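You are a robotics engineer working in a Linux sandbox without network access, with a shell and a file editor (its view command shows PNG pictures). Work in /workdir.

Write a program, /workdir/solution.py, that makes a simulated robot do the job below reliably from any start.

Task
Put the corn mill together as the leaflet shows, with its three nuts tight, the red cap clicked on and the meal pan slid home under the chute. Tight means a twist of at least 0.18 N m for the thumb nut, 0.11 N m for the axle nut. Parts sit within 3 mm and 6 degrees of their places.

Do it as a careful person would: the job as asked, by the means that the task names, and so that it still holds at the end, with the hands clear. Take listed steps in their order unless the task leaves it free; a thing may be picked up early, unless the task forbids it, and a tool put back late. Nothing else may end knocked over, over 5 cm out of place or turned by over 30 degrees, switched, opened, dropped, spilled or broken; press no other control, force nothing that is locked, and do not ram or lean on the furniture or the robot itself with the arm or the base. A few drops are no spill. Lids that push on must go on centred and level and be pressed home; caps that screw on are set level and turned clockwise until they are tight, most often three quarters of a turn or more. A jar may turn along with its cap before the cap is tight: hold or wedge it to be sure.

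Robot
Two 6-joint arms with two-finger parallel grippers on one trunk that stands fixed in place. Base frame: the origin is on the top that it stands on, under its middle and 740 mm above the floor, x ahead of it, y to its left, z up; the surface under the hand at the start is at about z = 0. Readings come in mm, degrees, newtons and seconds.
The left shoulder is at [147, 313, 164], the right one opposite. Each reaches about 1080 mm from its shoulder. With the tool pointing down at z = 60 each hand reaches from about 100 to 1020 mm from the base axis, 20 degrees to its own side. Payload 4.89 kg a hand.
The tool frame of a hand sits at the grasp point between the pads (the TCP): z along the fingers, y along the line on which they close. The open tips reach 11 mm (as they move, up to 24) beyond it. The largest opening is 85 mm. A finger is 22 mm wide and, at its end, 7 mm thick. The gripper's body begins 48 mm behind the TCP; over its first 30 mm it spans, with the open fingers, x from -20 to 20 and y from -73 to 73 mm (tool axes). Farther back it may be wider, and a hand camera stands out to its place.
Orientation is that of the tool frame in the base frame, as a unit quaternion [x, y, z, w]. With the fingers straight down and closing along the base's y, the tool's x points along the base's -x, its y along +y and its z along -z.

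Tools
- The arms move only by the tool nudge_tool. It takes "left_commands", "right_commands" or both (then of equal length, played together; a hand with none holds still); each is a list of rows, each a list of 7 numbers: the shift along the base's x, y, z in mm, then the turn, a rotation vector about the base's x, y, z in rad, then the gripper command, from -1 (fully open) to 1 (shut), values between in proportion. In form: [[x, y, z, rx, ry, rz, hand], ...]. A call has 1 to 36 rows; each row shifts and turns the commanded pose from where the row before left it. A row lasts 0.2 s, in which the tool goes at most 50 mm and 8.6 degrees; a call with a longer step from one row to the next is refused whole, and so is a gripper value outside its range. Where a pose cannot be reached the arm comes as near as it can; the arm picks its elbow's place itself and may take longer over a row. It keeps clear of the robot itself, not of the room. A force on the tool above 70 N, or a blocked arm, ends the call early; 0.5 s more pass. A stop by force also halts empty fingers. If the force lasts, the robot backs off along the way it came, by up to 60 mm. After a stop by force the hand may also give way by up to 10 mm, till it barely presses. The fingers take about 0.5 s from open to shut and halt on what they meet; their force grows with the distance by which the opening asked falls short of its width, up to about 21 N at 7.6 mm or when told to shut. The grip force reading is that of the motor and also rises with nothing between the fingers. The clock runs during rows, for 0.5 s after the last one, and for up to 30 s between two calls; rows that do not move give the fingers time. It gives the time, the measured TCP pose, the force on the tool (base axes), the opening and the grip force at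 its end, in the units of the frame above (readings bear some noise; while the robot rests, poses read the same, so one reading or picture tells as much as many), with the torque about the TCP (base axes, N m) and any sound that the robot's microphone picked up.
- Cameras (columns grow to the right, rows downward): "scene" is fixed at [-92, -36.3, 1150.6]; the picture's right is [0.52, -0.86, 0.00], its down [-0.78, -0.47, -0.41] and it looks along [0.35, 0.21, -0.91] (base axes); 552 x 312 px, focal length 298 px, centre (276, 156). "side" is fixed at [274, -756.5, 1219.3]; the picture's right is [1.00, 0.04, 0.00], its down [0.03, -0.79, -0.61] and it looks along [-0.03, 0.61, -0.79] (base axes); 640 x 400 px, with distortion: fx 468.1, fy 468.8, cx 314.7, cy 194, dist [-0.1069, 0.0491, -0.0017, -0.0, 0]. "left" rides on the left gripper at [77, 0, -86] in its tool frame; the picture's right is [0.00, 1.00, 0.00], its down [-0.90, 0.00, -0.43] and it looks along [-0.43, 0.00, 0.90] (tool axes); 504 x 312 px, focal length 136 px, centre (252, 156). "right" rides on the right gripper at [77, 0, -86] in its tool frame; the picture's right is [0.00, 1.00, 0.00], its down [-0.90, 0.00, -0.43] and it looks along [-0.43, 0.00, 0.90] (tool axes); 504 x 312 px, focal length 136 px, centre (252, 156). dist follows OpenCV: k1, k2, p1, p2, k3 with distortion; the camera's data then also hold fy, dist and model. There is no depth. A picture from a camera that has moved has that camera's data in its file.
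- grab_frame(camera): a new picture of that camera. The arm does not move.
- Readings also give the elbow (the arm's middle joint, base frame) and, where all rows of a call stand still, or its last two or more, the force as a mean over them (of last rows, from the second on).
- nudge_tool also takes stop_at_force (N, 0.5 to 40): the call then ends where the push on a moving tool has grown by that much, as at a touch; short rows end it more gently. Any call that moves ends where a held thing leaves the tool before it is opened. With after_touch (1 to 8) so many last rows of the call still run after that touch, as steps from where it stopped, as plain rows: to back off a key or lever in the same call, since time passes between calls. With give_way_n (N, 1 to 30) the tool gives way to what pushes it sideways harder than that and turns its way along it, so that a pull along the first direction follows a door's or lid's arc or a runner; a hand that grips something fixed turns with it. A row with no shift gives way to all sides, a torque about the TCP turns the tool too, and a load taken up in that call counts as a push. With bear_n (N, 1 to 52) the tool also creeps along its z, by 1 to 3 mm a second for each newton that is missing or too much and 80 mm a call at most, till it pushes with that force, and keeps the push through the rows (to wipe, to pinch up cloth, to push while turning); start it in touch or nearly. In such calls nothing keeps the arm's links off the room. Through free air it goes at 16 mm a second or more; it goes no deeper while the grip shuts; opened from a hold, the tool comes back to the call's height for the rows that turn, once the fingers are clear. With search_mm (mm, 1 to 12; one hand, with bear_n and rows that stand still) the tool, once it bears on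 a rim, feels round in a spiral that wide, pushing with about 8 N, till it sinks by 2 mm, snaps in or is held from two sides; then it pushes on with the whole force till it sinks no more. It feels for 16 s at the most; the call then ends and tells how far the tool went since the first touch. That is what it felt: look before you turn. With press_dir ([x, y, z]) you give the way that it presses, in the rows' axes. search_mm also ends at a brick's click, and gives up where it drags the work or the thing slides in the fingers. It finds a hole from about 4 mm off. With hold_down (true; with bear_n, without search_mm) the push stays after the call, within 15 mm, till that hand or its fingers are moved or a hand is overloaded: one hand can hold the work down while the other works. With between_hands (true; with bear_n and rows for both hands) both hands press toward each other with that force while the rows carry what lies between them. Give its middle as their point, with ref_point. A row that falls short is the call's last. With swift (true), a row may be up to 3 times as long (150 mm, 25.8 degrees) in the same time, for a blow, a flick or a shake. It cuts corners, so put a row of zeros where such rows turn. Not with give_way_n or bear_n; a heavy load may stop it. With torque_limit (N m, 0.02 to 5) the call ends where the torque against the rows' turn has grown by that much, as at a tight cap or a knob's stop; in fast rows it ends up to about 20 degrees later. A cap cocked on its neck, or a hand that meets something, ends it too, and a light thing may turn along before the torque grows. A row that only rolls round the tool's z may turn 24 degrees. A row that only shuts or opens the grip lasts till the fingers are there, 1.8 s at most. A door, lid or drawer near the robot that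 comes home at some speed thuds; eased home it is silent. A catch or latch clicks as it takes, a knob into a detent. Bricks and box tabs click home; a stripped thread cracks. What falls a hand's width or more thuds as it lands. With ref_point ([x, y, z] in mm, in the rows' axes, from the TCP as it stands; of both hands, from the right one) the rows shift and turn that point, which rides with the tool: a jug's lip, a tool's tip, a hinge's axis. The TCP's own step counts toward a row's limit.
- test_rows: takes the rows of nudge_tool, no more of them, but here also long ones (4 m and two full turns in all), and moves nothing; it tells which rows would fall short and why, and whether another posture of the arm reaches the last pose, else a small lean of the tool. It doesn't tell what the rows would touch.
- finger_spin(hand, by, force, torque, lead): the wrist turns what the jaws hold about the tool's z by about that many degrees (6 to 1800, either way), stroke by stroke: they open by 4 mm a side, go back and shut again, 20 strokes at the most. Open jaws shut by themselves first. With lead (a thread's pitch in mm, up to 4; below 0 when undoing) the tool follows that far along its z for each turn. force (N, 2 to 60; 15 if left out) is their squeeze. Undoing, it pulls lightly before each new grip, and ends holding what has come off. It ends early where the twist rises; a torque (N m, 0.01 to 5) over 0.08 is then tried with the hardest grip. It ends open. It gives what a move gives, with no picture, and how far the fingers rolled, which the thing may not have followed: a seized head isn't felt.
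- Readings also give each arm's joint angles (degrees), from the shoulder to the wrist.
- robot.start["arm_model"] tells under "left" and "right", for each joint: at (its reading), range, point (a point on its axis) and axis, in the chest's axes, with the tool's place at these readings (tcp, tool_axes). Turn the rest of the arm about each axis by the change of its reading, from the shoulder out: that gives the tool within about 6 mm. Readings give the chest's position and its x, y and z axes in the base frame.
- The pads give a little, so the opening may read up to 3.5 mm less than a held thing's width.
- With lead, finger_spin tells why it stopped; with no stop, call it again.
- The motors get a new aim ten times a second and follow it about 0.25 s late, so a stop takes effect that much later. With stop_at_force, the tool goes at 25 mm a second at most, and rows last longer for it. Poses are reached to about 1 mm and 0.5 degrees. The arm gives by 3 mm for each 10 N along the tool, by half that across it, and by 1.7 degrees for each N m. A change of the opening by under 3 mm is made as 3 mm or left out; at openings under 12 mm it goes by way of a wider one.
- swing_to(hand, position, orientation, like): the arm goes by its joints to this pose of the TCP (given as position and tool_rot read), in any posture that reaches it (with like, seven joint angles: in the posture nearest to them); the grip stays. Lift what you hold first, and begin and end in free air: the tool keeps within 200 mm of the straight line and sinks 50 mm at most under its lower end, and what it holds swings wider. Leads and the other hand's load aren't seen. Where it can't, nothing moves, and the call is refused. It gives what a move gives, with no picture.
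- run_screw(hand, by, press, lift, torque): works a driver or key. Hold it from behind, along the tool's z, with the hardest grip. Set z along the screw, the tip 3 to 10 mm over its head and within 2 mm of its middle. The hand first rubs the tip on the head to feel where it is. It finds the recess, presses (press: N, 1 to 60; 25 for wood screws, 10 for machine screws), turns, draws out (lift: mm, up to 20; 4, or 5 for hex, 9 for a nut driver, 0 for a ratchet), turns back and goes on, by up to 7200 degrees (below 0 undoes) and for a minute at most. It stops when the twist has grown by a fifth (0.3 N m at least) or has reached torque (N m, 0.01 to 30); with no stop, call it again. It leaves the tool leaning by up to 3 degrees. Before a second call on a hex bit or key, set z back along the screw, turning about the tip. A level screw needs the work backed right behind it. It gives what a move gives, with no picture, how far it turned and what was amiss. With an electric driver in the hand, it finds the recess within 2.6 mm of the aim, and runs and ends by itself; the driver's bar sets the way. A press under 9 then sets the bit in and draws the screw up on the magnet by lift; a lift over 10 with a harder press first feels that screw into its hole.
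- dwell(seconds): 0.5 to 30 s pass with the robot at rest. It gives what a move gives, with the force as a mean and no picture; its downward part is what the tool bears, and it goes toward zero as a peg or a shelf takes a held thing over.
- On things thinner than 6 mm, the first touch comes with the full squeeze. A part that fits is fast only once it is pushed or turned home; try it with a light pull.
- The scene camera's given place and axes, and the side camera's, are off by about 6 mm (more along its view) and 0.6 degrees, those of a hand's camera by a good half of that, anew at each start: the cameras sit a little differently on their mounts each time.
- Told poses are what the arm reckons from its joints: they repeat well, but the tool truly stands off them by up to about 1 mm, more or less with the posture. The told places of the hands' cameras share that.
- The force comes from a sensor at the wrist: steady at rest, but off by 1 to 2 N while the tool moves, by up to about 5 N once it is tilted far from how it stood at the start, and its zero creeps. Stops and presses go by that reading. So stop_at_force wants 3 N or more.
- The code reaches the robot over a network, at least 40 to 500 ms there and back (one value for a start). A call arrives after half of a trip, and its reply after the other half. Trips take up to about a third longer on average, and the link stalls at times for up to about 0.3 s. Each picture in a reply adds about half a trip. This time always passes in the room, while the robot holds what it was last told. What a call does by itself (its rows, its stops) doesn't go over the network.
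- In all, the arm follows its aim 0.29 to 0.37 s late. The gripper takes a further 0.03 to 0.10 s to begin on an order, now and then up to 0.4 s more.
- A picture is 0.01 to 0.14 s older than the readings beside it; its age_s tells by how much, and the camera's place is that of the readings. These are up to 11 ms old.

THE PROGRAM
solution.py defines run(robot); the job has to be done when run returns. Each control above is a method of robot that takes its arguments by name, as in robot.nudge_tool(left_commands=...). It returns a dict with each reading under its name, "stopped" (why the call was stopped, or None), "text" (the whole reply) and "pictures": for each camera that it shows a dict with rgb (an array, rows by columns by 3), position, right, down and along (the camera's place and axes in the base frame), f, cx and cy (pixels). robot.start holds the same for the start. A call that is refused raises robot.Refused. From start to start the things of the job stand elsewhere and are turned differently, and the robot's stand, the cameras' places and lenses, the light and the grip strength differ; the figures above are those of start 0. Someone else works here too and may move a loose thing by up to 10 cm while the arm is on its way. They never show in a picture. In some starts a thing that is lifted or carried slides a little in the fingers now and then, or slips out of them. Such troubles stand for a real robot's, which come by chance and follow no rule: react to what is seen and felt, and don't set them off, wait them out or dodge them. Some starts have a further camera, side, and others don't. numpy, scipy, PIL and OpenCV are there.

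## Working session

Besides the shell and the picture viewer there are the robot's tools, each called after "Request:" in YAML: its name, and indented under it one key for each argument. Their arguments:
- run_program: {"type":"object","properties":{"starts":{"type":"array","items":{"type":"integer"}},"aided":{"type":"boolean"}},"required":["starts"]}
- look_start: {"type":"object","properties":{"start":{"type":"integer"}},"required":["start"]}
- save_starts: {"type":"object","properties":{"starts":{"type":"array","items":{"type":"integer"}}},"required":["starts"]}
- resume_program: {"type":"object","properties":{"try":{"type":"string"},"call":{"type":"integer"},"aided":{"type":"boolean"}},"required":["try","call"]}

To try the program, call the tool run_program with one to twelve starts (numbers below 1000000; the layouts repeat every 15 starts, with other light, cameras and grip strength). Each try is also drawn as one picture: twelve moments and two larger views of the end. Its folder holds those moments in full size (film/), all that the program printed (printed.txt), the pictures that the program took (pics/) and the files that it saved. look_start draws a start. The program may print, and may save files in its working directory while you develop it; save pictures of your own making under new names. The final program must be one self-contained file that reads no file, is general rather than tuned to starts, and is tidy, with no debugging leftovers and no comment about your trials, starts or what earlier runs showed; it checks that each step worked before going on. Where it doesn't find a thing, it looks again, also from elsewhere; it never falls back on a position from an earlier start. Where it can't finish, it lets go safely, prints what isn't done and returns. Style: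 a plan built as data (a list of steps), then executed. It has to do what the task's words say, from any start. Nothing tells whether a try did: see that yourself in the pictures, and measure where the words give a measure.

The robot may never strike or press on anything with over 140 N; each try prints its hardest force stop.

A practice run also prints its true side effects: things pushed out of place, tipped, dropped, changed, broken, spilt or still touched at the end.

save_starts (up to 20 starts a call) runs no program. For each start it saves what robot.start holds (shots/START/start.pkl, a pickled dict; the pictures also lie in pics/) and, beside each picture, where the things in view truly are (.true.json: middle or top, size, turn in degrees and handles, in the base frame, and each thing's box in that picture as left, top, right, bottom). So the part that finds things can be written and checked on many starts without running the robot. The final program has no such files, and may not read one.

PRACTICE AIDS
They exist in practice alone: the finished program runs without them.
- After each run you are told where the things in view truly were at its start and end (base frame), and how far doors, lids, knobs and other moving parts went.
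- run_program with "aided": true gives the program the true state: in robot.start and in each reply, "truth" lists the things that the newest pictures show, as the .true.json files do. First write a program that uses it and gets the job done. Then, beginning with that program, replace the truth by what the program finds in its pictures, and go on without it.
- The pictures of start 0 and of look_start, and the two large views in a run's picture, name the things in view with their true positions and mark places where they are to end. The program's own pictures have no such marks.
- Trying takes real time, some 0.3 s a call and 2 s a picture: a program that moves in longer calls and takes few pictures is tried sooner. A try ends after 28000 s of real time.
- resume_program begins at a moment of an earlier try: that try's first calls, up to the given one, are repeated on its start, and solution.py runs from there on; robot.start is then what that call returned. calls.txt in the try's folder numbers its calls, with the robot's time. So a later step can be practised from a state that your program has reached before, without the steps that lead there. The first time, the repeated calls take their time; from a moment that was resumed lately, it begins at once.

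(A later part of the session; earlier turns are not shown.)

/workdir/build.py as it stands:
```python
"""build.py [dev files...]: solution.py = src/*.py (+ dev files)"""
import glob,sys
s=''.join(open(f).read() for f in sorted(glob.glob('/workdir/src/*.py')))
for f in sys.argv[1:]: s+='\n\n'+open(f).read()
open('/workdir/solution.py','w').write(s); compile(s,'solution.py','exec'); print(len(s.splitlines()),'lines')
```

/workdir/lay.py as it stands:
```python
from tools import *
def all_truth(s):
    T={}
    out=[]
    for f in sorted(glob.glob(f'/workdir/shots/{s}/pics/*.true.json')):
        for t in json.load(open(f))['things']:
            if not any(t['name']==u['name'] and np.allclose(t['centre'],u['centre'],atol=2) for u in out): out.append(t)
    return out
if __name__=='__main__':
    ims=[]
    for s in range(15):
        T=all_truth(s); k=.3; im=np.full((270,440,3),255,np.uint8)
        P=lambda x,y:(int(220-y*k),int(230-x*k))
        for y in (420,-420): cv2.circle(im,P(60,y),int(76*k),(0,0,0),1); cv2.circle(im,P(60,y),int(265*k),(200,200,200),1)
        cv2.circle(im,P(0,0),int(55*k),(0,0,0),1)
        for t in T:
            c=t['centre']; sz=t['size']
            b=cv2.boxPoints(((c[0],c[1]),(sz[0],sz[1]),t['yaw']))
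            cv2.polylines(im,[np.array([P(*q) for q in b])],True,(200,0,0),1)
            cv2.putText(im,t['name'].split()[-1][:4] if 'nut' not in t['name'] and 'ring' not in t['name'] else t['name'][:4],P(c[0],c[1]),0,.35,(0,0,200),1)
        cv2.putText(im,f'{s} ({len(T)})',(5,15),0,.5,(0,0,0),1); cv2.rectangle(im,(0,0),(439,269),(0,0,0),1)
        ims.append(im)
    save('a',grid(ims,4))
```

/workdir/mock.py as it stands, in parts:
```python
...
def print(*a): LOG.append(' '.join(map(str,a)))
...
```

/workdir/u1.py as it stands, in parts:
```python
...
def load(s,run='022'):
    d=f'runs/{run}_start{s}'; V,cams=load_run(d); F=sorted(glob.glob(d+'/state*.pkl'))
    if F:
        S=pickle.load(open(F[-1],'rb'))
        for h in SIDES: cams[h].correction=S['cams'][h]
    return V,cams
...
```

```bash
cd /workdir && cat mock.py
```

```text
"""kinematic mock: planning and paths only.  python mock.py layouts [seed]"""
import glob,pickle,sys,time,json
exec(''.join(open(f).read() for f in sorted(glob.glob('/workdir/src/*.py'))))
from lay import all_truth
np.set_printoptions(suppress=True,precision=1,linewidth=160)
KINDS={k.name:k for k in PARTS}
def true_pose(t):
    P=pose((*t['centre'][:2],0),t['yaw'])
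    return {'meal pan':P@pose(yaw=90),'mill crank':P@pose((-16.5,0,0))}.get(t['name'],P)
class Fake:
    class Refused(Exception): pass
    def __init__(s,start):
        s.start={k:v for k,v in start.items() if k!='pictures'}; s.rd=dict(s.start); s.t=0; s.width=None; s.cmd={}
        for h in SIDES:
            P=pose(s.rd[h+'_position']); P[:3,:3]=Rotation.from_quat(s.rd[h+'_tool_rot']).as_matrix(); s.cmd[h]=P
    def bad(s,h,P,w):
        oj=np.array(s.rd[OTHER[h]+'_joint angles'])[[0,1,3,4,5,6]]
        if P[2,3]>260 or length(P[:2,3]-[60,420*np.sign(P[1,3])])>330: return not np.isfinite(joints_for(h,P)).all()
        sp=Space(h,[],oj); j=joints_for(h,P); return not np.isfinite(j).all() or sp.clearance(j,w)[0]<STRICT*np.sin(yaw_of(P)/20+LAY)*(P[2,3]>0)-(0 if STRICT else 4)
    def test_rows(s,**k):
        h='left' if 'left_commands' in k else 'right'; rows=np.array(k[h+'_commands']); P=s.cmd[h]; assert len(rows)<=36
        if length(rows[:,:3]).sum()>4000 or length(rows[:,3:6]).sum()>4*np.pi: raise s.Refused('long')
        for r in rows:
            P=P.copy(); P[:3,3]+=r[:3]; P[:3,:3]=Rotation.from_rotvec(r[3:6]).as_matrix()@P[:3,:3]
            if P[2,3]>60 and s.bad(h,P,s.rd[h+'_gripper_width']): LOG.append('short'); return dict(text='would fall short')
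        return dict(text='ok')
    def nudge_tool(s,**k):
        h='left' if 'left_commands' in k else 'right'; rows=np.array(k[h+'_commands']); P=s.cmd[h]; stopped=None
        assert len(rows)<=36
        if 'stop_at_force' in k and abs(rows[:,0].sum())>30 and abs(rows[:,2].sum())<3: rows=rows[:-3]; stopped='force'
        for r in rows:
            a=np.degrees(length(r[3:6])); roll=abs(unit(r[3:6])@P[:3,2])>.995
            if length(r[:3])>50 or a>(24 if roll else 8.6): raise s.Refused(f'row {r}')
            P=P.copy(); P[:3,3]+=r[:3]; P[:3,:3]=Rotation.from_rotvec(r[3:6]).as_matrix()@P[:3,:3]
            j=joints_for(h,P)[0]
            if not np.isfinite(j).all(): LOG.append(f'UNREACHABLE {h} {P[:3,3]}'); raise s.Refused('unreachable')
        s.cmd[h]=P; s.t+=.2*len(rows)+.8; w=(1-rows[-1,6])/2*85
        s.rd.update({h+'_position':P[:3,3].tolist(),h+'_tool_rot':Rotation.from_matrix(P[:3,:3]).as_quat().tolist(),h+'_joint angles':[j[0],j[1],0,*j[2:]],h+'_gripper_width':w if w>1 else s.width,'stopped':stopped})
        return dict(s.rd)
MILLS=pickle.load(open('/workdir/mills.pkl','rb'))
def prepare(self):
    m,l=MILLS[LAY]; m=pose((*(m[:2,3]/10).round()*10,0)); self.mill=Thing(MILL,m,doubt=0); self.leaflet=Thing(LEAFLET,l,doubt=3); self.mill_for={h:m for h in SIDES}
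    self.loose=[Thing(KINDS[t['name']],true_pose(t)) for t in all_truth(LAY) if t['name'] in KINDS]
    G['have']=[t.kind for t in self.loose]
    for k in PARTS:
        for _ in range(k.count-G['have'].count(k)): 
            t=Thing(k,pose((300,0,0))); self.table_points=[u.pose[:2,3] for u in self.things]; t.pose=free_spots(self,t)[0]; self.loose.append(t)
    self.table_points=[t.pose[:2,3] for t in self.things]; G['cell']=self
    for side in SIDES: self.make_way(side); self.look_over(side,SURVEY)
Cell.prepare=prepare; Cell.look=lambda self,side:None
def review(self,side,view,target):
    self.robot.width=target.kind.hold.width
    if RNG is not None and RNG.random()<PM and not getattr(target,'moved',0):
        target.moved=1; hull=cv2.convexHull(np.array(self.table_points,np.float32))
        for _ in range(50):
            a=RNG.uniform(0,6.28); P=shifted(target.pose,RNG.uniform(50,100)*np.array([np.cos(a),np.sin(a),0]))@pose(yaw=RNG.uniform(-25,25))
            g=carry(P,target.kind.balls[:,:3])
            if cv2.pointPolygonTest(hull,tuple(P[:2,3]),True)>-40 and depth_off(FEET,g).min()>20 and all(depth_off(o.kind.solids,carry(inverse(o.pose),g)).min()>18 for o in self.others(target)): target.pose=P; return False
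    return True
Cell.review=review
def fit(thing,*a,**k): return replace(thing,match=.9)
def tell_apart(*a): pass
def pin_offset(*a): return np.zeros(3)
def sink(arm,z,edges):
    low=G['step'].lowest; arm.move(at_height(arm.aim,max(z,low)+arm.aim[2,3]-foot_of(arm)),4.5); return z<low
def tighten(arm,step,slack): return .3
_f=Arm.follow
def follow(self,poses,**o):
    r=_f(self,poses,**o)
    if 'torque_limit' in o:
        G['n']=G.get('n',0)+1
        if G['n']%7==0: return 'torque'
    if 'torque_limit' in o:
        room=G['cell'].space(self.side).room_at(np.array(poses),self.width+8).min()
        if room<-3: LOG.append(f'stroke room {room:.0f} {G["step"].kind.name} {self.side}')
    return r
Arm.follow=follow
_co=carry_out
def carry_out(cell,step): G['step']=step; return _co(cell,step)
_stage=stage
def stage(cell,thing,*a):
    r=_stage(cell,thing,*a); LOG.append(f'stage {thing.kind.name} {r}'); return r
def cap_mock(cell,side,step):
    seat=slip_on(cell,side,step); cell.robot.width=27; over=centre_crank(cell,side,step.seat[2]); cell.arms[side].align(over); withdraw(cell,side); return seat
for s in PLAN:
    if s.kind is CAP: s.skill=cap_mock
_p=print
def print(*a): LOG.append(' '.join(map(str,a)))
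G={}; PM=.35; STRICT=float(__import__("os").environ.get("STRICT",0))
if __name__=='__main__':
    for LAY in eval(sys.argv[1]):
      for seed in (eval(sys.argv[2]) if len(sys.argv)>2 else [None]):
        RNG=None if seed is None else np.random.default_rng(seed*100+LAY); LOG=[]; G.clear(); t0=time.process_time()
        R=Fake(pickle.load(open(f'/workdir/shots/{LAY}/start.pkl','rb'))); run(R)
        _p(LAY,seed,len(G['have']),'sim %.0f cpu %.0f'%(R.t,time.process_time()-t0),[l for l in LOG if 'been moved' not in l],flush=True)
```

```bash
cd /workdir && cp -r src src_ctx8a && python build.py && python -m pyflakes solution.py 2>&1 | head
```

```text
1851 lines
python3.13: No module named pyflakes
```

Request:
run_program:
  starts: [130,131,132,133,134,135,136,137,138,139,140,141]

```text
start 130: the program ran to its end; ended at 1049 s after 520 calls; force stops 0; side effects: none; picture: runs/031_start130/film.png
truly, at the start (base frame, mm): thrust ring middle [359.0, 154.0, 4.0], turned -168.0 degrees; square drive sleeve middle [336.0, 375.0, 50.0], turned 148.0 degrees; cone burr middle [259.0, 158.0, 12.0], turned -77.0 degrees; feed worm middle [516.0, 357.0, 19.0], turned 141.0 degrees; burr ring middle [59.0, 220.0, 6.0], turned -66.0 degrees; corn hopper middle [406.0, -329.0, 28.0], turned -15.0 degrees; stud spacer middle [430.0, 29.0, 4.0], turned 72.0 degrees; stud spacer middle [315.0, -154.0, 4.0], turned -94.0 degrees; spacing collar middle [128.0, -21.0, 8.0], turned 52.0 degrees; mill crank middle [472.0, 171.0, 29.0], turned 82.0 degrees; crank grip middle [383.0, -210.0, 20.0], turned 174.0 degrees; meal pan middle [205.0, -237.0, 16.0], turned -91.0 degrees; thumb nut middle [409.0, -91.0, 8.0], turned -136.0 degrees; thumb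 nut middle [324.0, -447.0, 8.0], turned -152.0 degrees; grip cap middle [209.0, -356.0, 7.0], turned -12.0 degrees; axle nut middle [256.0, -142.0, 10.0], turned -55.0 degrees
truly, at the end (base frame, mm): square drive sleeve middle [310.0, -20.0, 121.0], turned 90.0 degrees; cone burr middle [310.0, -20.0, 86.0], turned -91.0 degrees; feed worm middle [310.0, -20.0, 117.0], turned 89.0 degrees; burr ring middle [310.0, -20.0, 86.0], turned -90.0 degrees; corn hopper middle [310.0, -19.0, 120.0], turned 90.0 degrees; stud spacer middle [311.0, 68.0, 101.0], turned 72.0 degrees; stud spacer middle [311.0, -108.0, 101.0], turned -64.0 degrees; spacing collar middle [310.0, -20.0, 144.0], turned -1.0 degrees; mill crank middle [327.0, -20.0, 181.0], turned 1.0 degrees; crank grip middle [410.0, -19.0, 182.0], turned 163.0 degrees; meal pan middle [237.0, -19.0, 26.0], turned 90.0 degrees; thumb nut middle [310.0, 68.0, 112.0], turned 123.0 degrees; thumb nut middle [310.0, -108.0, 112.0], turned -125.0 degrees; grip cap middle [410.0, -19.0, 209.0], turned 19.0 degrees; axle nut middle [310.0, -20.0, 183.0], turned -40.0 degrees; cactus middle [660.0, 800.0, 81.0], turned -50.0 degrees
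thumb nut: the thumb nut did not come up with the hand
crank grip: the crank grip did not come up with the hand

start 131: the program ran to its end; ended at 1064 s after 499 calls; force stops 0; side effects: none; picture: runs/031_start131/film.png
truly, at the start (base frame, mm): thrust ring middle [120.0, 42.0, 4.0], turned 175.0 degrees; square drive sleeve middle [444.0, 106.0, 50.0], turned -129.0 degrees; cone burr middle [276.0, 108.0, 12.0], turned -166.0 degrees; feed worm middle [308.0, 485.0, 19.0], turned 14.0 degrees; burr ring middle [322.0, 271.0, 6.0], turned -83.0 degrees; corn hopper middle [448.0, -380.0, 28.0], turned 127.0 degrees; stud spacer middle [156.0, -124.0, 4.0], turned -80.0 degrees; stud spacer middle [184.0, 42.0, 4.0], turned -86.0 degrees; spacing collar middle [204.0, 201.0, 8.0], turned -5.0 degrees; mill crank middle [507.0, 351.0, 29.0], turned 84.0 degrees; crank grip middle [78.0, -82.0, 20.0], turned 56.0 degrees; meal pan middle [38.0, -181.0, 16.0], turned -129.0 degrees; thumb nut middle [451.0, 17.0, 8.0], turned -109.0 degrees; thumb nut middle [288.0, -469.0, 8.0], turned 58.0 degrees; grip cap middle [253.0, -168.0, 7.0], turned 52.0 degrees; axle nut middle [389.0, -223.0, 10.0], turned -145.0 degrees
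truly, at the end (base frame, mm): thrust ring middle [310.0, -21.0, 67.0], turned 153.0 degrees; cone burr middle [310.0, -20.0, 86.0], turned 180.0 degrees; feed worm middle [309.0, -20.0, 117.0], turned -179.0 degrees; burr ring middle [310.0, -19.0, 86.0], turned 90.0 degrees; corn hopper middle [310.0, -19.0, 120.0], turned -90.0 degrees; stud spacer middle [310.0, 68.0, 101.0], turned -80.0 degrees; stud spacer middle [310.0, -108.0, 101.0], turned -161.0 degrees; spacing collar middle [310.0, -20.0, 144.0], turned 0.0 degrees; mill crank middle [326.0, -20.0, 181.0], turned 0.0 degrees; crank grip middle [409.0, -19.0, 182.0], turned 85.0 degrees; meal pan middle [237.0, -20.0, 26.0], turned -90.0 degrees; thumb nut middle [310.0, 68.0, 112.0], turned -168.0 degrees; thumb nut middle [310.0, -108.0, 112.0], turned 102.0 degrees; grip cap middle [409.0, -19.0, 209.0], turned 67.0 degrees; axle nut middle [310.0, -20.0, 183.0], turned -129.0 degrees

start 132: the program ran to its end; ended at 1002 s after 549 calls; force stops 0; side effects: none; picture: runs/031_start132/film.png
truly, at the start (base frame, mm): thrust ring middle [349.0, 78.0, 4.0], turned -129.0 degrees; square drive sleeve middle [123.0, -162.0, 50.0], turned -2.0 degrees; cone burr middle [274.0, 73.0, 12.0], turned 80.0 degrees; feed worm middle [417.0, 201.0, 19.0], turned 54.0 degrees; burr ring middle [81.0, 221.0, 6.0], turned -78.0 degrees; corn hopper middle [390.0, -454.0, 28.0], turned -141.0 degrees; stud spacer middle [468.0, -134.0, 4.0], turned 135.0 degrees; stud spacer middle [382.0, -297.0, 4.0], turned -62.0 degrees; spacing collar middle [420.0, -19.0, 8.0], turned -120.0 degrees; mill crank middle [378.0, 307.0, 29.0], turned 3.0 degrees; crank grip middle [143.0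, -586.0, 20.0], turned 18.0 degrees; meal pan middle [186.0, -441.0, 16.0], turned 72.0 degrees; thumb nut middle [448.0, -210.0, 8.0], turned -5.0 degrees; thumb nut middle [172.0, 0.0, 8.0], turned -9.0 degrees; grip cap middle [227.0, -346.0, 7.0], turned 115.0 degrees; axle nut middle [418.0, 71.0, 10.0], turned -153.0 degrees
truly, at the end (base frame, mm): thrust ring middle [310.0, -120.0, 67.0], turned -145.0 degrees; square drive sleeve middle [309.0, -120.0, 121.0], turned 0.0 degrees; cone burr middle [310.0, -121.0, 86.0], turned 90.0 degrees; feed worm middle [309.0, -120.0, 117.0], turned 90.0 degrees; burr ring middle [310.0, -119.0, 86.0], turned 90.0 degrees; corn hopper middle [310.0, -121.0, 120.0], turned -91.0 degrees; stud spacer middle [310.0, -31.0, 101.0], turned 151.0 degrees; stud spacer middle [311.0, -208.0, 101.0], turned -31.0 degrees; spacing collar middle [309.0, -120.0, 144.0], turned -89.0 degrees; mill crank middle [326.0, -120.0, 181.0], turned 0.0 degrees; crank grip middle [409.0, -120.0, 182.0], turned 103.0 degrees; meal pan middle [238.0, -119.0, 26.0], turned -90.0 degrees; thumb nut middle [310.0, -32.0, 112.0], turned -53.0 degrees; thumb nut middle [310.0, -208.0, 112.0], turned -50.0 degrees; grip cap middle [409.0, -120.0, 209.0], turned 160.0 degrees; axle nut middle [310.0, -120.0, 183.0], turned -170.0 degrees
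meal pan: the meal pan has slid down the fingers

start 133: the program ran to its end; ended at 946 s after 476 calls; force stops 0; side effects: none; picture: runs/031_start133/film.png
truly, at the start (base frame, mm): thrust ring middle [159.0, 6.0, 4.0], turned -155.0 degrees; square drive sleeve middle [150.0, 112.0, 50.0], turned 104.0 degrees; cone burr middle [554.0, 317.0, 12.0], turned -49.0 degrees; feed worm middle [121.0, 264.0, 19.0], turned 7.0 degrees; burr ring middle [342.0, 270.0, 6.0], turned -94.0 degrees; corn hopper middle [439.0, -397.0, 28.0], turned -105.0 degrees; stud spacer middle [210.0, -199.0, 4.0], turned 22.0 degrees; stud spacer middle [289.0, 114.0, 4.0], turned -18.0 degrees; spacing collar middle [367.0, 473.0, 8.0], turned -131.0 degrees; mill crank middle [477.0, 308.0, 29.0], turned -88.0 degrees; crank grip middle [183.0, -310.0, 20.0], turned -131.0 degrees; meal pan middle [56.0, -205.0, 16.0], turned -83.0 degrees; thumb nut middle [452.0, 24.0, 8.0], turned -1.0 degrees; thumb nut middle [405.0, -58.0, 8.0], turned 157.0 degrees; grip cap middle [404.0, -161.0, 7.0], turned -76.0 degrees; axle nut middle [368.0, 107.0, 10.0], turned 14.0 degrees
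truly, at the end (base frame, mm): thrust ring middle [310.0, -20.0, 67.0], turned -126.0 degrees; square drive sleeve middle [309.0, -20.0, 121.0], turned 88.0 degrees; cone burr middle [309.0, -20.0, 86.0], turned -90.0 degrees; feed worm middle [310.0, -21.0, 117.0], turned -3.0 degrees; burr ring middle [309.0, -21.0, 86.0], turned -90.0 degrees; corn hopper middle [310.0, -21.0, 120.0], turned 90.0 degrees; stud spacer middle [310.0, 67.0, 101.0], turned 56.0 degrees; stud spacer middle [310.0, -109.0, 101.0], turned -63.0 degrees; spacing collar middle [309.0, -20.0, 144.0], turned 178.0 degrees; mill crank middle [326.0, -20.0, 181.0], turned -1.0 degrees; crank grip middle [409.0, -22.0, 182.0], turned -105.0 degrees; meal pan middle [237.0, -19.0, 26.0], turned -90.0 degrees; thumb nut middle [310.0, 68.0, 112.0], turned -73.0 degrees; thumb nut middle [310.0, -108.0, 112.0], turned 175.0 degrees; grip cap middle [409.0, -21.0, 209.0], turned -89.0 degrees; axle nut middle [310.0, -20.0, 183.0], turned -1.0 degrees

start 134: the program ran to its end; ended at 1071 s after 520 calls; force stops 0; side effects: none; picture: runs/031_start134/film.png
truly, at the start (base frame, mm): thrust ring middle [144.0, -22.0, 4.0], turned 157.0 degrees; square drive sleeve middle [445.0, 110.0, 50.0], turned 84.0 degrees; cone burr middle [444.0, 17.0, 12.0], turned 25.0 degrees; feed worm middle [449.0, 203.0, 19.0], turned -36.0 degrees; burr ring middle [253.0, 133.0, 6.0], turned 3.0 degrees; corn hopper middle [482.0, -406.0, 28.0], turned 17.0 degrees; stud spacer middle [134.0, -104.0, 4.0], turned 95.0 degrees; stud spacer middle [242.0, -206.0, 4.0], turned 164.0 degrees; spacing collar middle [106.0, 172.0, 8.0], turned 72.0 degrees; mill crank middle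 [491.0, 301.0, 29.0], turned 172.0 degrees; crank grip middle [277.0, -338.0, 20.0], turned -119.0 degrees; meal pan middle [302.0, -534.0, 16.0], turned -153.0 degrees; thumb nut middle [392.0, -230.0, 8.0], turned 7.0 degrees; thumb nut middle [428.0, -134.0, 8.0], turned 136.0 degrees; grip cap middle [192.0, -336.0, 7.0], turned -129.0 degrees; axle nut middle [155.0, -149.0, 10.0], turned -176.0 degrees
truly, at the end (base frame, mm): thrust ring middle [310.0, -70.0, 67.0], turned 130.0 degrees; square drive sleeve middle [309.0, -70.0, 121.0], turned 91.0 degrees; cone burr middle [309.0, -70.0, 86.0], turned 2.0 degrees; feed worm middle [309.0, -70.0, 117.0], turned -89.0 degrees; burr ring middle [309.0, -71.0, 86.0], turned 90.0 degrees; corn hopper middle [310.0, -69.0, 120.0], turned 90.0 degrees; stud spacer middle [309.0, 18.0, 101.0], turned 81.0 degrees; stud spacer middle [310.0, -158.0, 101.0], turned 90.0 degrees; spacing collar middle [309.0, -70.0, 144.0], turned 1.0 degrees; mill crank middle [326.0, -70.0, 181.0], turned -1.0 degrees; crank grip middle [409.0, -71.0, 182.0], turned -105.0 degrees; meal pan middle [237.0, -70.0, 26.0], turned -90.0 degrees; thumb nut middle [310.0, -158.0, 112.0], turned 25.0 degrees; thumb nut middle [310.0, 18.0, 112.0], turned 29.0 degrees; grip cap middle [409.0, -71.0, 209.0], turned -96.0 degrees; axle nut middle [310.0, -70.0, 183.0], turned 139.0 degrees

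start 135: the program ran to its end; ended at 1118 s after 594 calls; force stops 2, the hardest at 70 N; side effects: none; picture: runs/031_start135/film.png
truly, at the start (base frame, mm): thrust ring middle [404.0, 208.0, 4.0], turned 159.0 degrees; square drive sleeve middle [405.0, 29.0, 50.0], turned -20.0 degrees; cone burr middle [42.0, 580.0, 12.0], turned -32.0 degrees; feed worm middle [92.0, 226.0, 19.0], turned -26.0 degrees; burr ring middle [253.0, 459.0, 6.0], turned -106.0 degrees; corn hopper middle [494.0, -139.0, 28.0], turned -166.0 degrees; stud spacer middle [99.0, 91.0, 4.0], turned -108.0 degrees; stud spacer middle [183.0, 0.0, 4.0], turned 69.0 degrees; spacing collar middle [191.0, 292.0, 8.0], turned -46.0 degrees; mill crank middle [442.0, 479.0, 29.0], turned 18.0 degrees; crank grip middle [78.0, -215.0, 20.0], turned -32.0 degrees; meal pan middle [280.0, -275.0, 16.0], turned 132.0 degrees; thumb nut middle [264.0, 299.0, 8.0], turned -78.0 degrees; thumb nut middle [169.0, -255.0, 8.0], turned -39.0 degrees; grip cap middle [270.0, 2.0, 7.0], turned 57.0 degrees; axle nut middle [367.0, 115.0, 10.0], turned 155.0 degrees
truly, at the end (base frame, mm): thrust ring middle [260.0, 131.0, 67.0], turned 101.0 degrees; square drive sleeve middle [260.0, 130.0, 121.0], turned 2.0 degrees; cone burr middle [260.0, 130.0, 86.0], turned -88.0 degrees; feed worm middle [260.0, 130.0, 117.0], turned 0.0 degrees; burr ring middle [260.0, 130.0, 86.0], turned -90.0 degrees; corn hopper middle [260.0, 129.0, 120.0], turned -90.0 degrees; stud spacer middle [260.0, 217.0, 101.0], turned -124.0 degrees; stud spacer middle [260.0, 42.0, 101.0], turned 86.0 degrees; spacing collar middle [261.0, 130.0, 144.0], turned -88.0 degrees; mill crank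 middle [277.0, 130.0, 181.0], turned 0.0 degrees; crank grip middle [78.0, -215.0, 20.0], turned -32.0 degrees; meal pan middle [187.0, 129.0, 26.0], turned -90.0 degrees; thumb nut middle [260.0, 218.0, 112.0], turned -152.0 degrees; thumb nut middle [260.0, 42.0, 112.0], turned 3.0 degrees; grip cap middle [270.0, 2.0, 7.0], turned 57.0 degrees; axle nut middle [260.0, 130.0, 183.0], turned 157.0 degrees
crank grip: the crank grip has been moved
crank grip: the crank grip has been moved
crank grip: the fingers met something over the crank grip
crank grip: the fingers met something over the crank grip
crank grip: the crank grip has been moved
crank grip: the crank grip has been moved
crank grip: the crank grip has been moved
crank grip: the crank grip was not gripped
crank grip: the fingers met something over the crank grip
crank grip: the crank grip has been moved
Not done: crank grip, grip cap (the crank grip could not be fitted)

start 136: the program ran to its end; ended at 1234 s after 549 calls; force stops 0; side effects: none; picture: runs/031_start136/film.png
truly, at the start (base frame, mm): thrust ring middle [348.0, -9.0, 4.0], turned 116.0 degrees; square drive sleeve middle [460.0, -26.0, 50.0], turned 17.0 degrees; cone burr middle [593.0, 155.0, 12.0], turned 94.0 degrees; feed worm middle [159.0, 337.0, 19.0], turned -38.0 degrees; burr ring middle [303.0, 145.0, 6.0], turned 103.0 degrees; corn hopper middle [331.0, -397.0, 28.0], turned -95.0 degrees; stud spacer middle [444.0, -382.0, 4.0], turned 139.0 degrees; stud spacer middle [434.0, -286.0, 4.0], turned 150.0 degrees; spacing collar middle [94.0, -14.0, 8.0], turned -170.0 degrees; mill crank middle [522.0, 163.0, 29.0], turned -88.0 degrees; crank grip middle [381.0, -249.0, 20.0], turned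 77.0 degrees; meal pan middle [183.0, -311.0, 16.0], turned -82.0 degrees; thumb nut middle [130.0, -224.0, 8.0], turned 133.0 degrees; thumb nut middle [108.0, -109.0, 8.0], turned 125.0 degrees; grip cap middle [251.0, -224.0, 7.0], turned -15.0 degrees; axle nut middle [442.0, -168.0, 10.0], turned 111.0 degrees
truly, at the end (base frame, mm): square drive sleeve middle [310.0, -120.0, 121.0], turned 0.0 degrees; cone burr middle [309.0, -120.0, 86.0], turned 91.0 degrees; feed worm middle [310.0, -120.0, 117.0], turned -90.0 degrees; burr ring middle [310.0, -120.0, 86.0], turned 90.0 degrees; corn hopper middle [310.0, -121.0, 120.0], turned 90.0 degrees; stud spacer middle [310.0, -207.0, 101.0], turned -176.0 degrees; spacing collar middle [309.0, -120.0, 144.0], turned 180.0 degrees; mill crank middle [326.0, -120.0, 181.0], turned 0.0 degrees; crank grip middle [409.0, -120.0, 182.0], turned 103.0 degrees; meal pan middle [237.0, -120.0, 26.0], turned 90.0 degrees; thumb nut middle [310.0, -208.0, 112.0], turned 104.0 degrees; thumb nut middle [310.0, -32.0, 112.0], turned 32.0 degrees; grip cap middle [409.0, -120.0, 209.0], turned 0.0 degrees; axle nut middle [310.0, -120.0, 183.0], turned 80.0 degrees

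start 137: the program ran to its end; ended at 1138 s after 595 calls; force stops 0; side effects: none; picture: runs/031_start137/film.png
truly, at the start (base frame, mm): thrust ring middle [79.0, 92.0, 4.0], turned 160.0 degrees; square drive sleeve middle [584.0, 249.0, 50.0], turned 98.0 degrees; cone burr middle [214.0, 437.0, 12.0], turned 10.0 degrees; feed worm middle [427.0, 98.0, 19.0], turned -50.0 degrees; burr ring middle [290.0, 253.0, 6.0], turned -99.0 degrees; corn hopper middle [502.0, -354.0, 28.0], turned 18.0 degrees; stud spacer middle [470.0, -27.0, 4.0], turned 62.0 degrees; stud spacer middle [187.0, 49.0, 4.0], turned -72.0 degrees; spacing collar middle [62.0, 273.0, 8.0], turned -126.0 degrees; mill crank middle [428.0, 299.0, 29.0], turned -94.0 degrees; crank grip middle [203.0, -193.0, 20.0], turned 79.0 degrees; meal pan middle [222.0, -367.0, 16.0], turned 138.0 degrees; thumb nut middle [316.0, -142.0, 8.0], turned -72.0 degrees; thumb nut middle [119.0, -261.0, 8.0], turned -157.0 degrees; grip cap middle [322.0, -206.0, 7.0], turned -51.0 degrees; axle nut middle [123.0, -53.0, 10.0], turned 89.0 degrees
truly, at the end (base frame, mm): thrust ring middle [310.0, -21.0, 67.0], turned 87.0 degrees; square drive sleeve middle [310.0, -20.0, 121.0], turned 89.0 degrees; cone burr middle [309.0, -20.0, 86.0], turned 0.0 degrees; feed worm middle [310.0, -20.0, 117.0], turned -91.0 degrees; burr ring middle [311.0, -21.0, 86.0], turned -90.0 degrees; corn hopper middle [310.0, -21.0, 120.0], turned 89.0 degrees; stud spacer middle [310.0, 67.0, 101.0], turned 122.0 degrees; stud spacer middle [311.0, -108.0, 101.0], turned -128.0 degrees; spacing collar middle [310.0, -20.0, 144.0], turned 180.0 degrees; mill crank middle [326.0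, -20.0, 181.0], turned 0.0 degrees; crank grip middle [409.0, -20.0, 182.0], turned 104.0 degrees; meal pan middle [237.0, -19.0, 26.0], turned -91.0 degrees; thumb nut middle [310.0, -108.0, 112.0], turned -100.0 degrees; thumb nut middle [310.0, 68.0, 112.0], turned 81.0 degrees; grip cap middle [409.0, -20.0, 209.0], turned -51.0 degrees; axle nut middle [310.0, -20.0, 183.0], turned 104.0 degrees
thumb nut: the thumb nut was not gripped

start 138: the program ran to its end; ended at 994 s after 536 calls; force stops 0; side effects: none; picture: runs/031_start138/film.png
truly, at the start (base frame, mm): thrust ring middle [239.0, 228.0, 4.0], turned -117.0 degrees; square drive sleeve middle [538.0, 159.0, 50.0], turned 65.0 degrees; cone burr middle [127.0, -49.0, 12.0], turned 47.0 degrees; feed worm middle [498.0, 87.0, 19.0], turned 140.0 degrees; burr ring middle [320.0, 94.0, 6.0], turned 22.0 degrees; corn hopper middle [461.0, -480.0, 28.0], turned -15.0 degrees; stud spacer middle [500.0, -158.0, 4.0], turned -71.0 degrees; stud spacer middle [349.0, -238.0, 4.0], turned -167.0 degrees; spacing collar middle [145.0, 214.0, 8.0], turned -160.0 degrees; mill crank middle [397.0, 339.0, 29.0], turned -168.0 degrees; crank grip middle [142.0, -276.0, 20.0], turned 40.0 degrees; meal pan middle [227.0, -521.0, 16.0], turned -111.0 degrees; thumb nut middle [455.0, -264.0, 8.0], turned 172.0 degrees; thumb nut middle [443.0, -120.0, 8.0], turned 85.0 degrees; grip cap middle [322.0, -434.0, 7.0], turned 25.0 degrees; axle nut middle [281.0, -293.0, 10.0], turned 108.0 degrees
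truly, at the end (base frame, mm): thrust ring middle [310.0, -120.0, 67.0], turned -154.0 degrees; square drive sleeve middle [310.0, -120.0, 121.0], turned -2.0 degrees; cone burr middle [309.0, -120.0, 86.0], turned 88.0 degrees; feed worm middle [310.0, -120.0, 117.0], turned 88.0 degrees; burr ring middle [311.0, -121.0, 86.0], turned -90.0 degrees; corn hopper middle [310.0, -121.0, 120.0], turned 90.0 degrees; stud spacer middle [310.0, -33.0, 101.0], turned -12.0 degrees; stud spacer middle [310.0, -208.0, 101.0], turned 119.0 degrees; spacing collar middle [309.0, -120.0, 144.0], turned 178.0 degrees; mill crank middle [326.0, -120.0, 181.0], turned -1.0 degrees; crank grip middle [409.0, -121.0, 182.0], turned 74.0 degrees; meal pan middle [237.0, -120.0, 26.0], turned 90.0 degrees; thumb nut middle [310.0, -208.0, 112.0], turned 123.0 degrees; thumb nut middle [310.0, -32.0, 112.0], turned 24.0 degrees; grip cap middle [410.0, -121.0, 209.0], turned 41.0 degrees; axle nut middle [310.0, -120.0, 183.0], turned 50.0 degrees
burr ring: the burr ring was not gripped

start 139: the program ran to its end; ended at 1454 s after 735 calls; force stops 0; side effects: none; picture: runs/031_start139/film.png
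truly, at the start (base frame, mm): thrust ring middle [480.0, 17.0, 4.0], turned -143.0 degrees; square drive sleeve middle [381.0, 364.0, 50.0], turned 155.0 degrees; cone burr middle [96.0, 250.0, 12.0], turned 165.0 degrees; feed worm middle [381.0, 208.0, 19.0], turned -122.0 degrees; burr ring middle [172.0, 547.0, 6.0], turned -174.0 degrees; corn hopper middle [442.0, -308.0, 28.0], turned -109.0 degrees; stud spacer middle [280.0, 233.0, 4.0], turned -26.0 degrees; stud spacer middle [415.0, -89.0, 4.0], turned 42.0 degrees; spacing collar middle [326.0, 305.0, 8.0], turned -73.0 degrees; mill crank middle [502.0, 408.0, 29.0], turned 38.0 degrees; crank grip middle [252.0, -121.0, 20.0], turned 177.0 degrees; meal pan middle [332.0, -89.0, 16.0], turned -133.0 degrees; thumb nut middle [453.0, 253.0, 8.0], turned -52.0 degrees; thumb nut middle [145.0, -338.0, 8.0], turned 39.0 degrees; grip cap middle [460.0, -47.0, 7.0], turned -19.0 degrees; axle nut middle [421.0, 22.0, 10.0], turned 108.0 degrees
truly, at the end (base frame, mm): thrust ring middle [310.0, 80.0, 67.0], turned -130.0 degrees; square drive sleeve middle [310.0, 80.0, 121.0], turned 89.0 degrees; cone burr middle [310.0, 80.0, 86.0], turned 178.0 degrees; feed worm middle [311.0, 80.0, 117.0], turned -91.0 degrees; burr ring middle [311.0, 81.0, 86.0], turned -90.0 degrees; corn hopper middle [309.0, 81.0, 120.0], turned 90.0 degrees; stud spacer middle [310.0, -8.0, 101.0], turned -17.0 degrees; stud spacer middle [311.0, 168.0, 101.0], turned 56.0 degrees; spacing collar middle [311.0, 80.0, 144.0], turned 179.0 degrees; mill crank middle [327.0, 80.0, 181.0], turned 0.0 degrees; crank grip middle [262.0, -137.0, 14.0], turned -160.0 degrees; meal pan middle [237.0, 80.0, 26.0], turned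 -90.0 degrees; thumb nut middle [310.0, 168.0, 112.0], turned 116.0 degrees; thumb nut middle [310.0, -8.0, 112.0], turned 76.0 degrees; grip cap middle [460.0, -47.0, 7.0], turned -19.0 degrees; axle nut middle [310.0, 80.0, 183.0], turned 93.0 degrees
burr ring: the burr ring did not come up with the hand
burr ring: the burr ring does not sit in the fingers as it did
burr ring: the burr ring has been moved
stud spacer: the stud spacer did not come up with the hand
mill crank: the mill crank did not come up with the hand
crank grip: the crank grip did not come up with the hand
crank grip: the crank grip has been moved
crank grip: the crank grip has been moved
crank grip: the crank grip has been moved
crank grip: the crank grip has been moved
crank grip: the crank grip has been moved
crank grip: the crank grip has been moved
crank grip: the crank grip is not between the fingers
crank grip: the crank grip is no longer where it was
crank grip: the crank grip has been moved
Not done: crank grip, grip cap (the crank grip could not be fitted)

start 140: the program ran to its end; ended at 972 s after 503 calls; force stops 0; side effects: none; picture: runs/031_start140/film.png
truly, at the start (base frame, mm): thrust ring middle [443.0, 100.0, 4.0], turned 95.0 degrees; square drive sleeve middle [106.0, 49.0, 50.0], turned -101.0 degrees; cone burr middle [378.0, 135.0, 12.0], turned 24.0 degrees; feed worm middle [531.0, 235.0, 19.0], turned -11.0 degrees; burr ring middle [362.0, 240.0, 6.0], turned -1.0 degrees; corn hopper middle [428.0, -421.0, 28.0], turned -110.0 degrees; stud spacer middle [222.0, -159.0, 4.0], turned -109.0 degrees; stud spacer middle [506.0, -97.0, 4.0], turned 112.0 degrees; spacing collar middle [163.0, 328.0, 8.0], turned -37.0 degrees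; mill crank middle [298.0, 409.0, 29.0], turned 156.0 degrees; crank grip middle [284.0, -167.0, 20.0], turned -38.0 degrees; meal pan middle [262.0, -403.0, 16.0], turned -34.0 degrees; thumb nut middle [148.0, 116.0, 8.0], turned 117.0 degrees; thumb nut middle [82.0, -157.0, 8.0], turned -60.0 degrees; grip cap middle [330.0, -213.0, 7.0], turned 161.0 degrees; axle nut middle [121.0, -8.0, 10.0], turned -30.0 degrees
truly, at the end (base frame, mm): thrust ring middle [310.0, -20.0, 67.0], turned 99.0 degrees; square drive sleeve middle [309.0, -20.0, 121.0], turned -90.0 degrees; cone burr middle [309.0, -20.0, 86.0], turned -1.0 degrees; feed worm middle [310.0, -20.0, 117.0], turned 1.0 degrees; burr ring middle [310.0, -19.0, 86.0], turned -91.0 degrees; corn hopper middle [310.0, -19.0, 120.0], turned 90.0 degrees; stud spacer middle [309.0, -108.0, 101.0], turned -155.0 degrees; stud spacer middle [310.0, 67.0, 101.0], turned 171.0 degrees; spacing collar middle [309.0, -20.0, 144.0], turned -90.0 degrees; mill crank middle [326.0, -21.0, 181.0], turned 0.0 degrees; crank grip middle [409.0, -20.0, 182.0], turned -25.0 degrees; meal pan middle [237.0, -20.0, 26.0], turned 90.0 degrees; thumb nut middle [310.0, 68.0, 112.0], turned -36.0 degrees; thumb nut middle [310.0, -108.0, 112.0], turned -118.0 degrees; grip cap middle [409.0, -21.0, 209.0], turned -170.0 degrees; axle nut middle [310.0, -20.0, 183.0], turned -78.0 degrees

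start 141: the program ran to its end; ended at 1159 s after 571 calls; force stops 0; side effects: none; picture: runs/031_start141/film.png
truly, at the start (base frame, mm): thrust ring middle [415.0, 115.0, 4.0], turned -153.0 degrees; square drive sleeve middle [437.0, 223.0, 50.0], turned -107.0 degrees; cone burr middle [89.0, 181.0, 12.0], turned 97.0 degrees; feed worm middle [149.0, 290.0, 19.0], turned -174.0 degrees; burr ring middle [325.0, 327.0, 6.0], turned -86.0 degrees; corn hopper middle [387.0, -380.0, 28.0], turned 92.0 degrees; stud spacer middle [29.0, -176.0, 4.0], turned -3.0 degrees; stud spacer middle [466.0, -39.0, 4.0], turned 138.0 degrees; spacing collar middle [469.0, 136.0, 8.0], turned -106.0 degrees; mill crank middle [535.0, 330.0, 29.0], turned 60.0 degrees; crank grip middle [280.0, -261.0, 20.0], turned 42.0 degrees; meal pan middle [177.0, -497.0, 16.0], turned 49.0 degrees; thumb nut middle [60.0, -299.0, 8.0], turned -138.0 degrees; thumb nut middle [372.0, -199.0, 8.0], turned -67.0 degrees; grip cap middle [470.0, -157.0, 7.0], turned 164.0 degrees; axle nut middle [260.0, -139.0, 10.0], turned 82.0 degrees
truly, at the end (base frame, mm): thrust ring middle [310.0, -21.0, 67.0], turned -167.0 degrees; square drive sleeve middle [310.0, -20.0, 121.0], turned 0.0 degrees; cone burr middle [310.0, -21.0, 86.0], turned 90.0 degrees; feed worm middle [310.0, -21.0, 117.0], turned -180.0 degrees; burr ring middle [310.0, -21.0, 86.0], turned -90.0 degrees; corn hopper middle [310.0, -21.0, 120.0], turned -90.0 degrees; stud spacer middle [310.0, -108.0, 101.0], turned 26.0 degrees; stud spacer middle [309.0, 68.0, 101.0], turned 174.0 degrees; spacing collar middle [310.0, -21.0, 144.0], turned -90.0 degrees; mill crank middle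 [327.0, -21.0, 181.0], turned 0.0 degrees; crank grip middle [409.0, -21.0, 182.0], turned 76.0 degrees; meal pan middle [237.0, -20.0, 26.0], turned -90.0 degrees; thumb nut middle [310.0, -108.0, 112.0], turned -88.0 degrees; thumb nut middle [310.0, 68.0, 112.0], turned -136.0 degrees; grip cap middle [410.0, -21.0, 209.0], turned 164.0 degrees; axle nut middle [310.0, -20.0, 183.0], turned 98.0 degrees
square drive sleeve: the left arm did not arrive: stopped in row 11 (left hand): the held thing left the tool; the commanded pose is now the measured one
```

```bash
cd /workdir; ls runs/031_start135/pics | tail -70 | tr '\n' ' '; cat runs/031_start135/pics/$(ls runs/031_start135/pics | grep json | tail -1); echo; tail -112 runs/031_start135/calls.txt | awk '{printf "%s:%s:%s ", $1,$2,substr($4,1,4)}'; grep -v 'nudge_tool$\|grab_frame$\|test_rows$' runs/031_start135/calls.txt | head
```

```text
325_right.json 325_right.png 388_left.json 388_left.png 391_left.json 391_left.png 394_left.json 394_left.png 396_left.json 396_left.png 473_right.json 473_right.png 476_right.json 476_right.png 479_right.json 479_right.png 481_right.json 481_right.png 497_left.json 497_left.png 500_left.json 500_left.png 503_left.json 503_left.png 505_left.json 505_left.png 516_left.json 516_left.png 519_left.json 519_left.png 522_left.json 522_left.png 534_right.json 534_right.png 537_right.json 537_right.png 540_right.json 540_right.png 542_right.json 542_right.png 587_right.json 587_right.png 591_right.json 591_right.png 595_right.json 595_right.png 600_right.json 600_right.png 606_right.json 606_right.png 610_right.json 610_right.png 614_right.json 614_right.png 619_right.json 619_right.png 622_right.json 622_right.png 628_right.json 628_right.png 630_right.json 630_right.png 633_right.json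 633_right.png 635_right.json 635_right.png 639_right.json 639_right.png 645_right.json 645_right.png {"position": [554.2, -613.0, 235.4], "right": [0.5001, 0.866, 0.004], "down": [0.7809, -0.4529, 0.4302], "along": [0.3743, -0.212, -0.9028], "f": 136.0, "cx": 252.0, "cy": 156.0, "age_s": 0.049}
483:930.7:nudg 484:930.8:grab 485:932.5:nudg 486:934.3:nudg 487:934.4:grab 488:935.6:nudg 489:937.6:nudg 490:937.7:grab 491:940.5:nudg 492:940.6:grab 493:942.0:nudg 494:943.4:nudg 495:944.7:nudg 496:947.1:nudg 497:948.3:nudg 498:950.6:nudg 499:951.8:nudg 500:956.6:nudg 501:957.7:nudg 502:961.5:nudg 503:962.7:nudg 504:966.2:nudg 505:967.4:nudg 506:971.2:nudg 507:972.3:nudg 508:976.4:nudg 509:977.5:nudg 510:981.3:nudg 511:982.5:nudg 512:986.1:nudg 513:987.6:nudg 514:991.4:nudg 515:992.6:nudg 516:996.3:nudg 517:997.9:nudg 518:1001.9:nudg 519:1003.0:nudg 520:1007.0:nudg 521:1008.6:nudg 522:1012.4:nudg 523:1013.5:nudg 524:1017.6:nudg 525:1018.7:nudg 526:1021.9:nudg 527:1023.7:nudg 528:1024.9:nudg 529:1025.8:nudg 530:1027.0:nudg 531:1028.6:nudg 532:1030.0:nudg 533:1030.2:test 534:1036.2:nudg 535:1036.3:grab 536:1037.8:nudg 537:1038.0:test 538:1040.3:nudg 539:1040.4:grab 540:1042.0:nudg 541:1042.1:test 542:1044.5:nudg 543:1044.6:grab 544:1045.8:nudg 545:1047.3:nudg 546:1047.4:test 547:1049.6:nudg 548:1049.7:grab 549:1051.8:nudg 550:1053.6:nudg 551:1055.0:nudg 552:1055.1:test 553:1057.3:nudg 554:1057.4:grab 555:1058.9:nudg 556:1059.0:test 557:1061.4:nudg 558:1061.5:grab 559:1063.1:nudg 560:1063.2:test 561:1065.6:nudg 562:1065.7:grab 563:1067.3:nudg 564:1067.4:test 565:1069.2:nudg 566:1069.3:grab 567:1070.8:nudg 568:1072.7:nudg 569:1072.8:grab 570:1074.1:nudg 571:1075.2:nudg 572:1077.4:nudg 573:1078.8:nudg 574:1084.4:nudg 575:1084.5:grab 576:1088.2:nudg 577:1088.3:grab 578:1096.4:nudg 579:1097.3:nudg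 580:1097.4:grab 581:1101.1:nudg 582:1101.2:grab 583:1103.7:nudg 584:1103.9:test 585:1105.4:nudg 586:1105.5:grab 587:1107.1:nudg 588:1108.9:nudg 589:1110.3:nudg 590:1110.4:test 591:1112.8:nudg 592:1112.9:grab 593:1115.7:nudg 594:1118.1:nudg 
```

View /workdir/runs/031_start135/film.png

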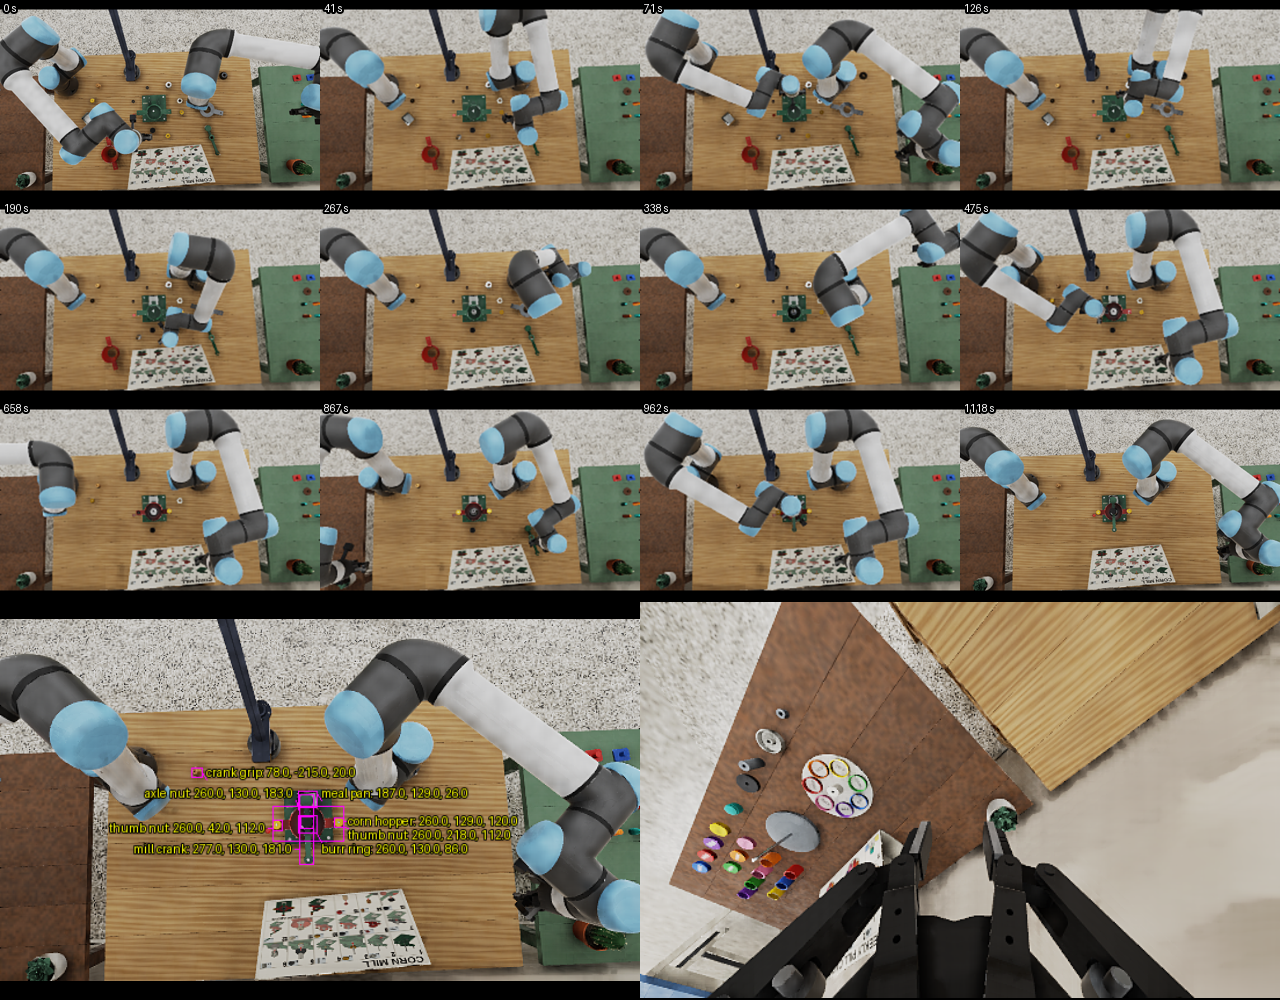

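```bash
cd /workdir && cat > w10.py <<'E'
import cv2,glob,json,sys,numpy as np
d,a,b=sys.argv[1],int(sys.argv[2]),int(sys.argv[3]); n=int(sys.argv[4]) if len(sys.argv)>4 else 3; ims=[]
for f in sorted(glob.glob(f'runs/{d}/pics/*.png')):
    k=int(f.split('/')[-1].split('_')[0])
    if a<=k<=b and ('left' in f or 'right' in f):
        im=cv2.imread(f); j=json.load(open(f[:-3]+'json')); cv2.putText(im,f"{k} {np.round(j['position'])}",(2,14),0,.5,(255,0,255),2); ims.append(im)
while len(ims)%n: ims.append(0*ims[0])
cv2.imwrite('v/w10.png',np.vstack([np.hstack(ims[i:i+n]) for i in range(0,len(ims),n)])); print(len(ims))
E
python w10.py 031_start135 587 640
```

```text
15
```

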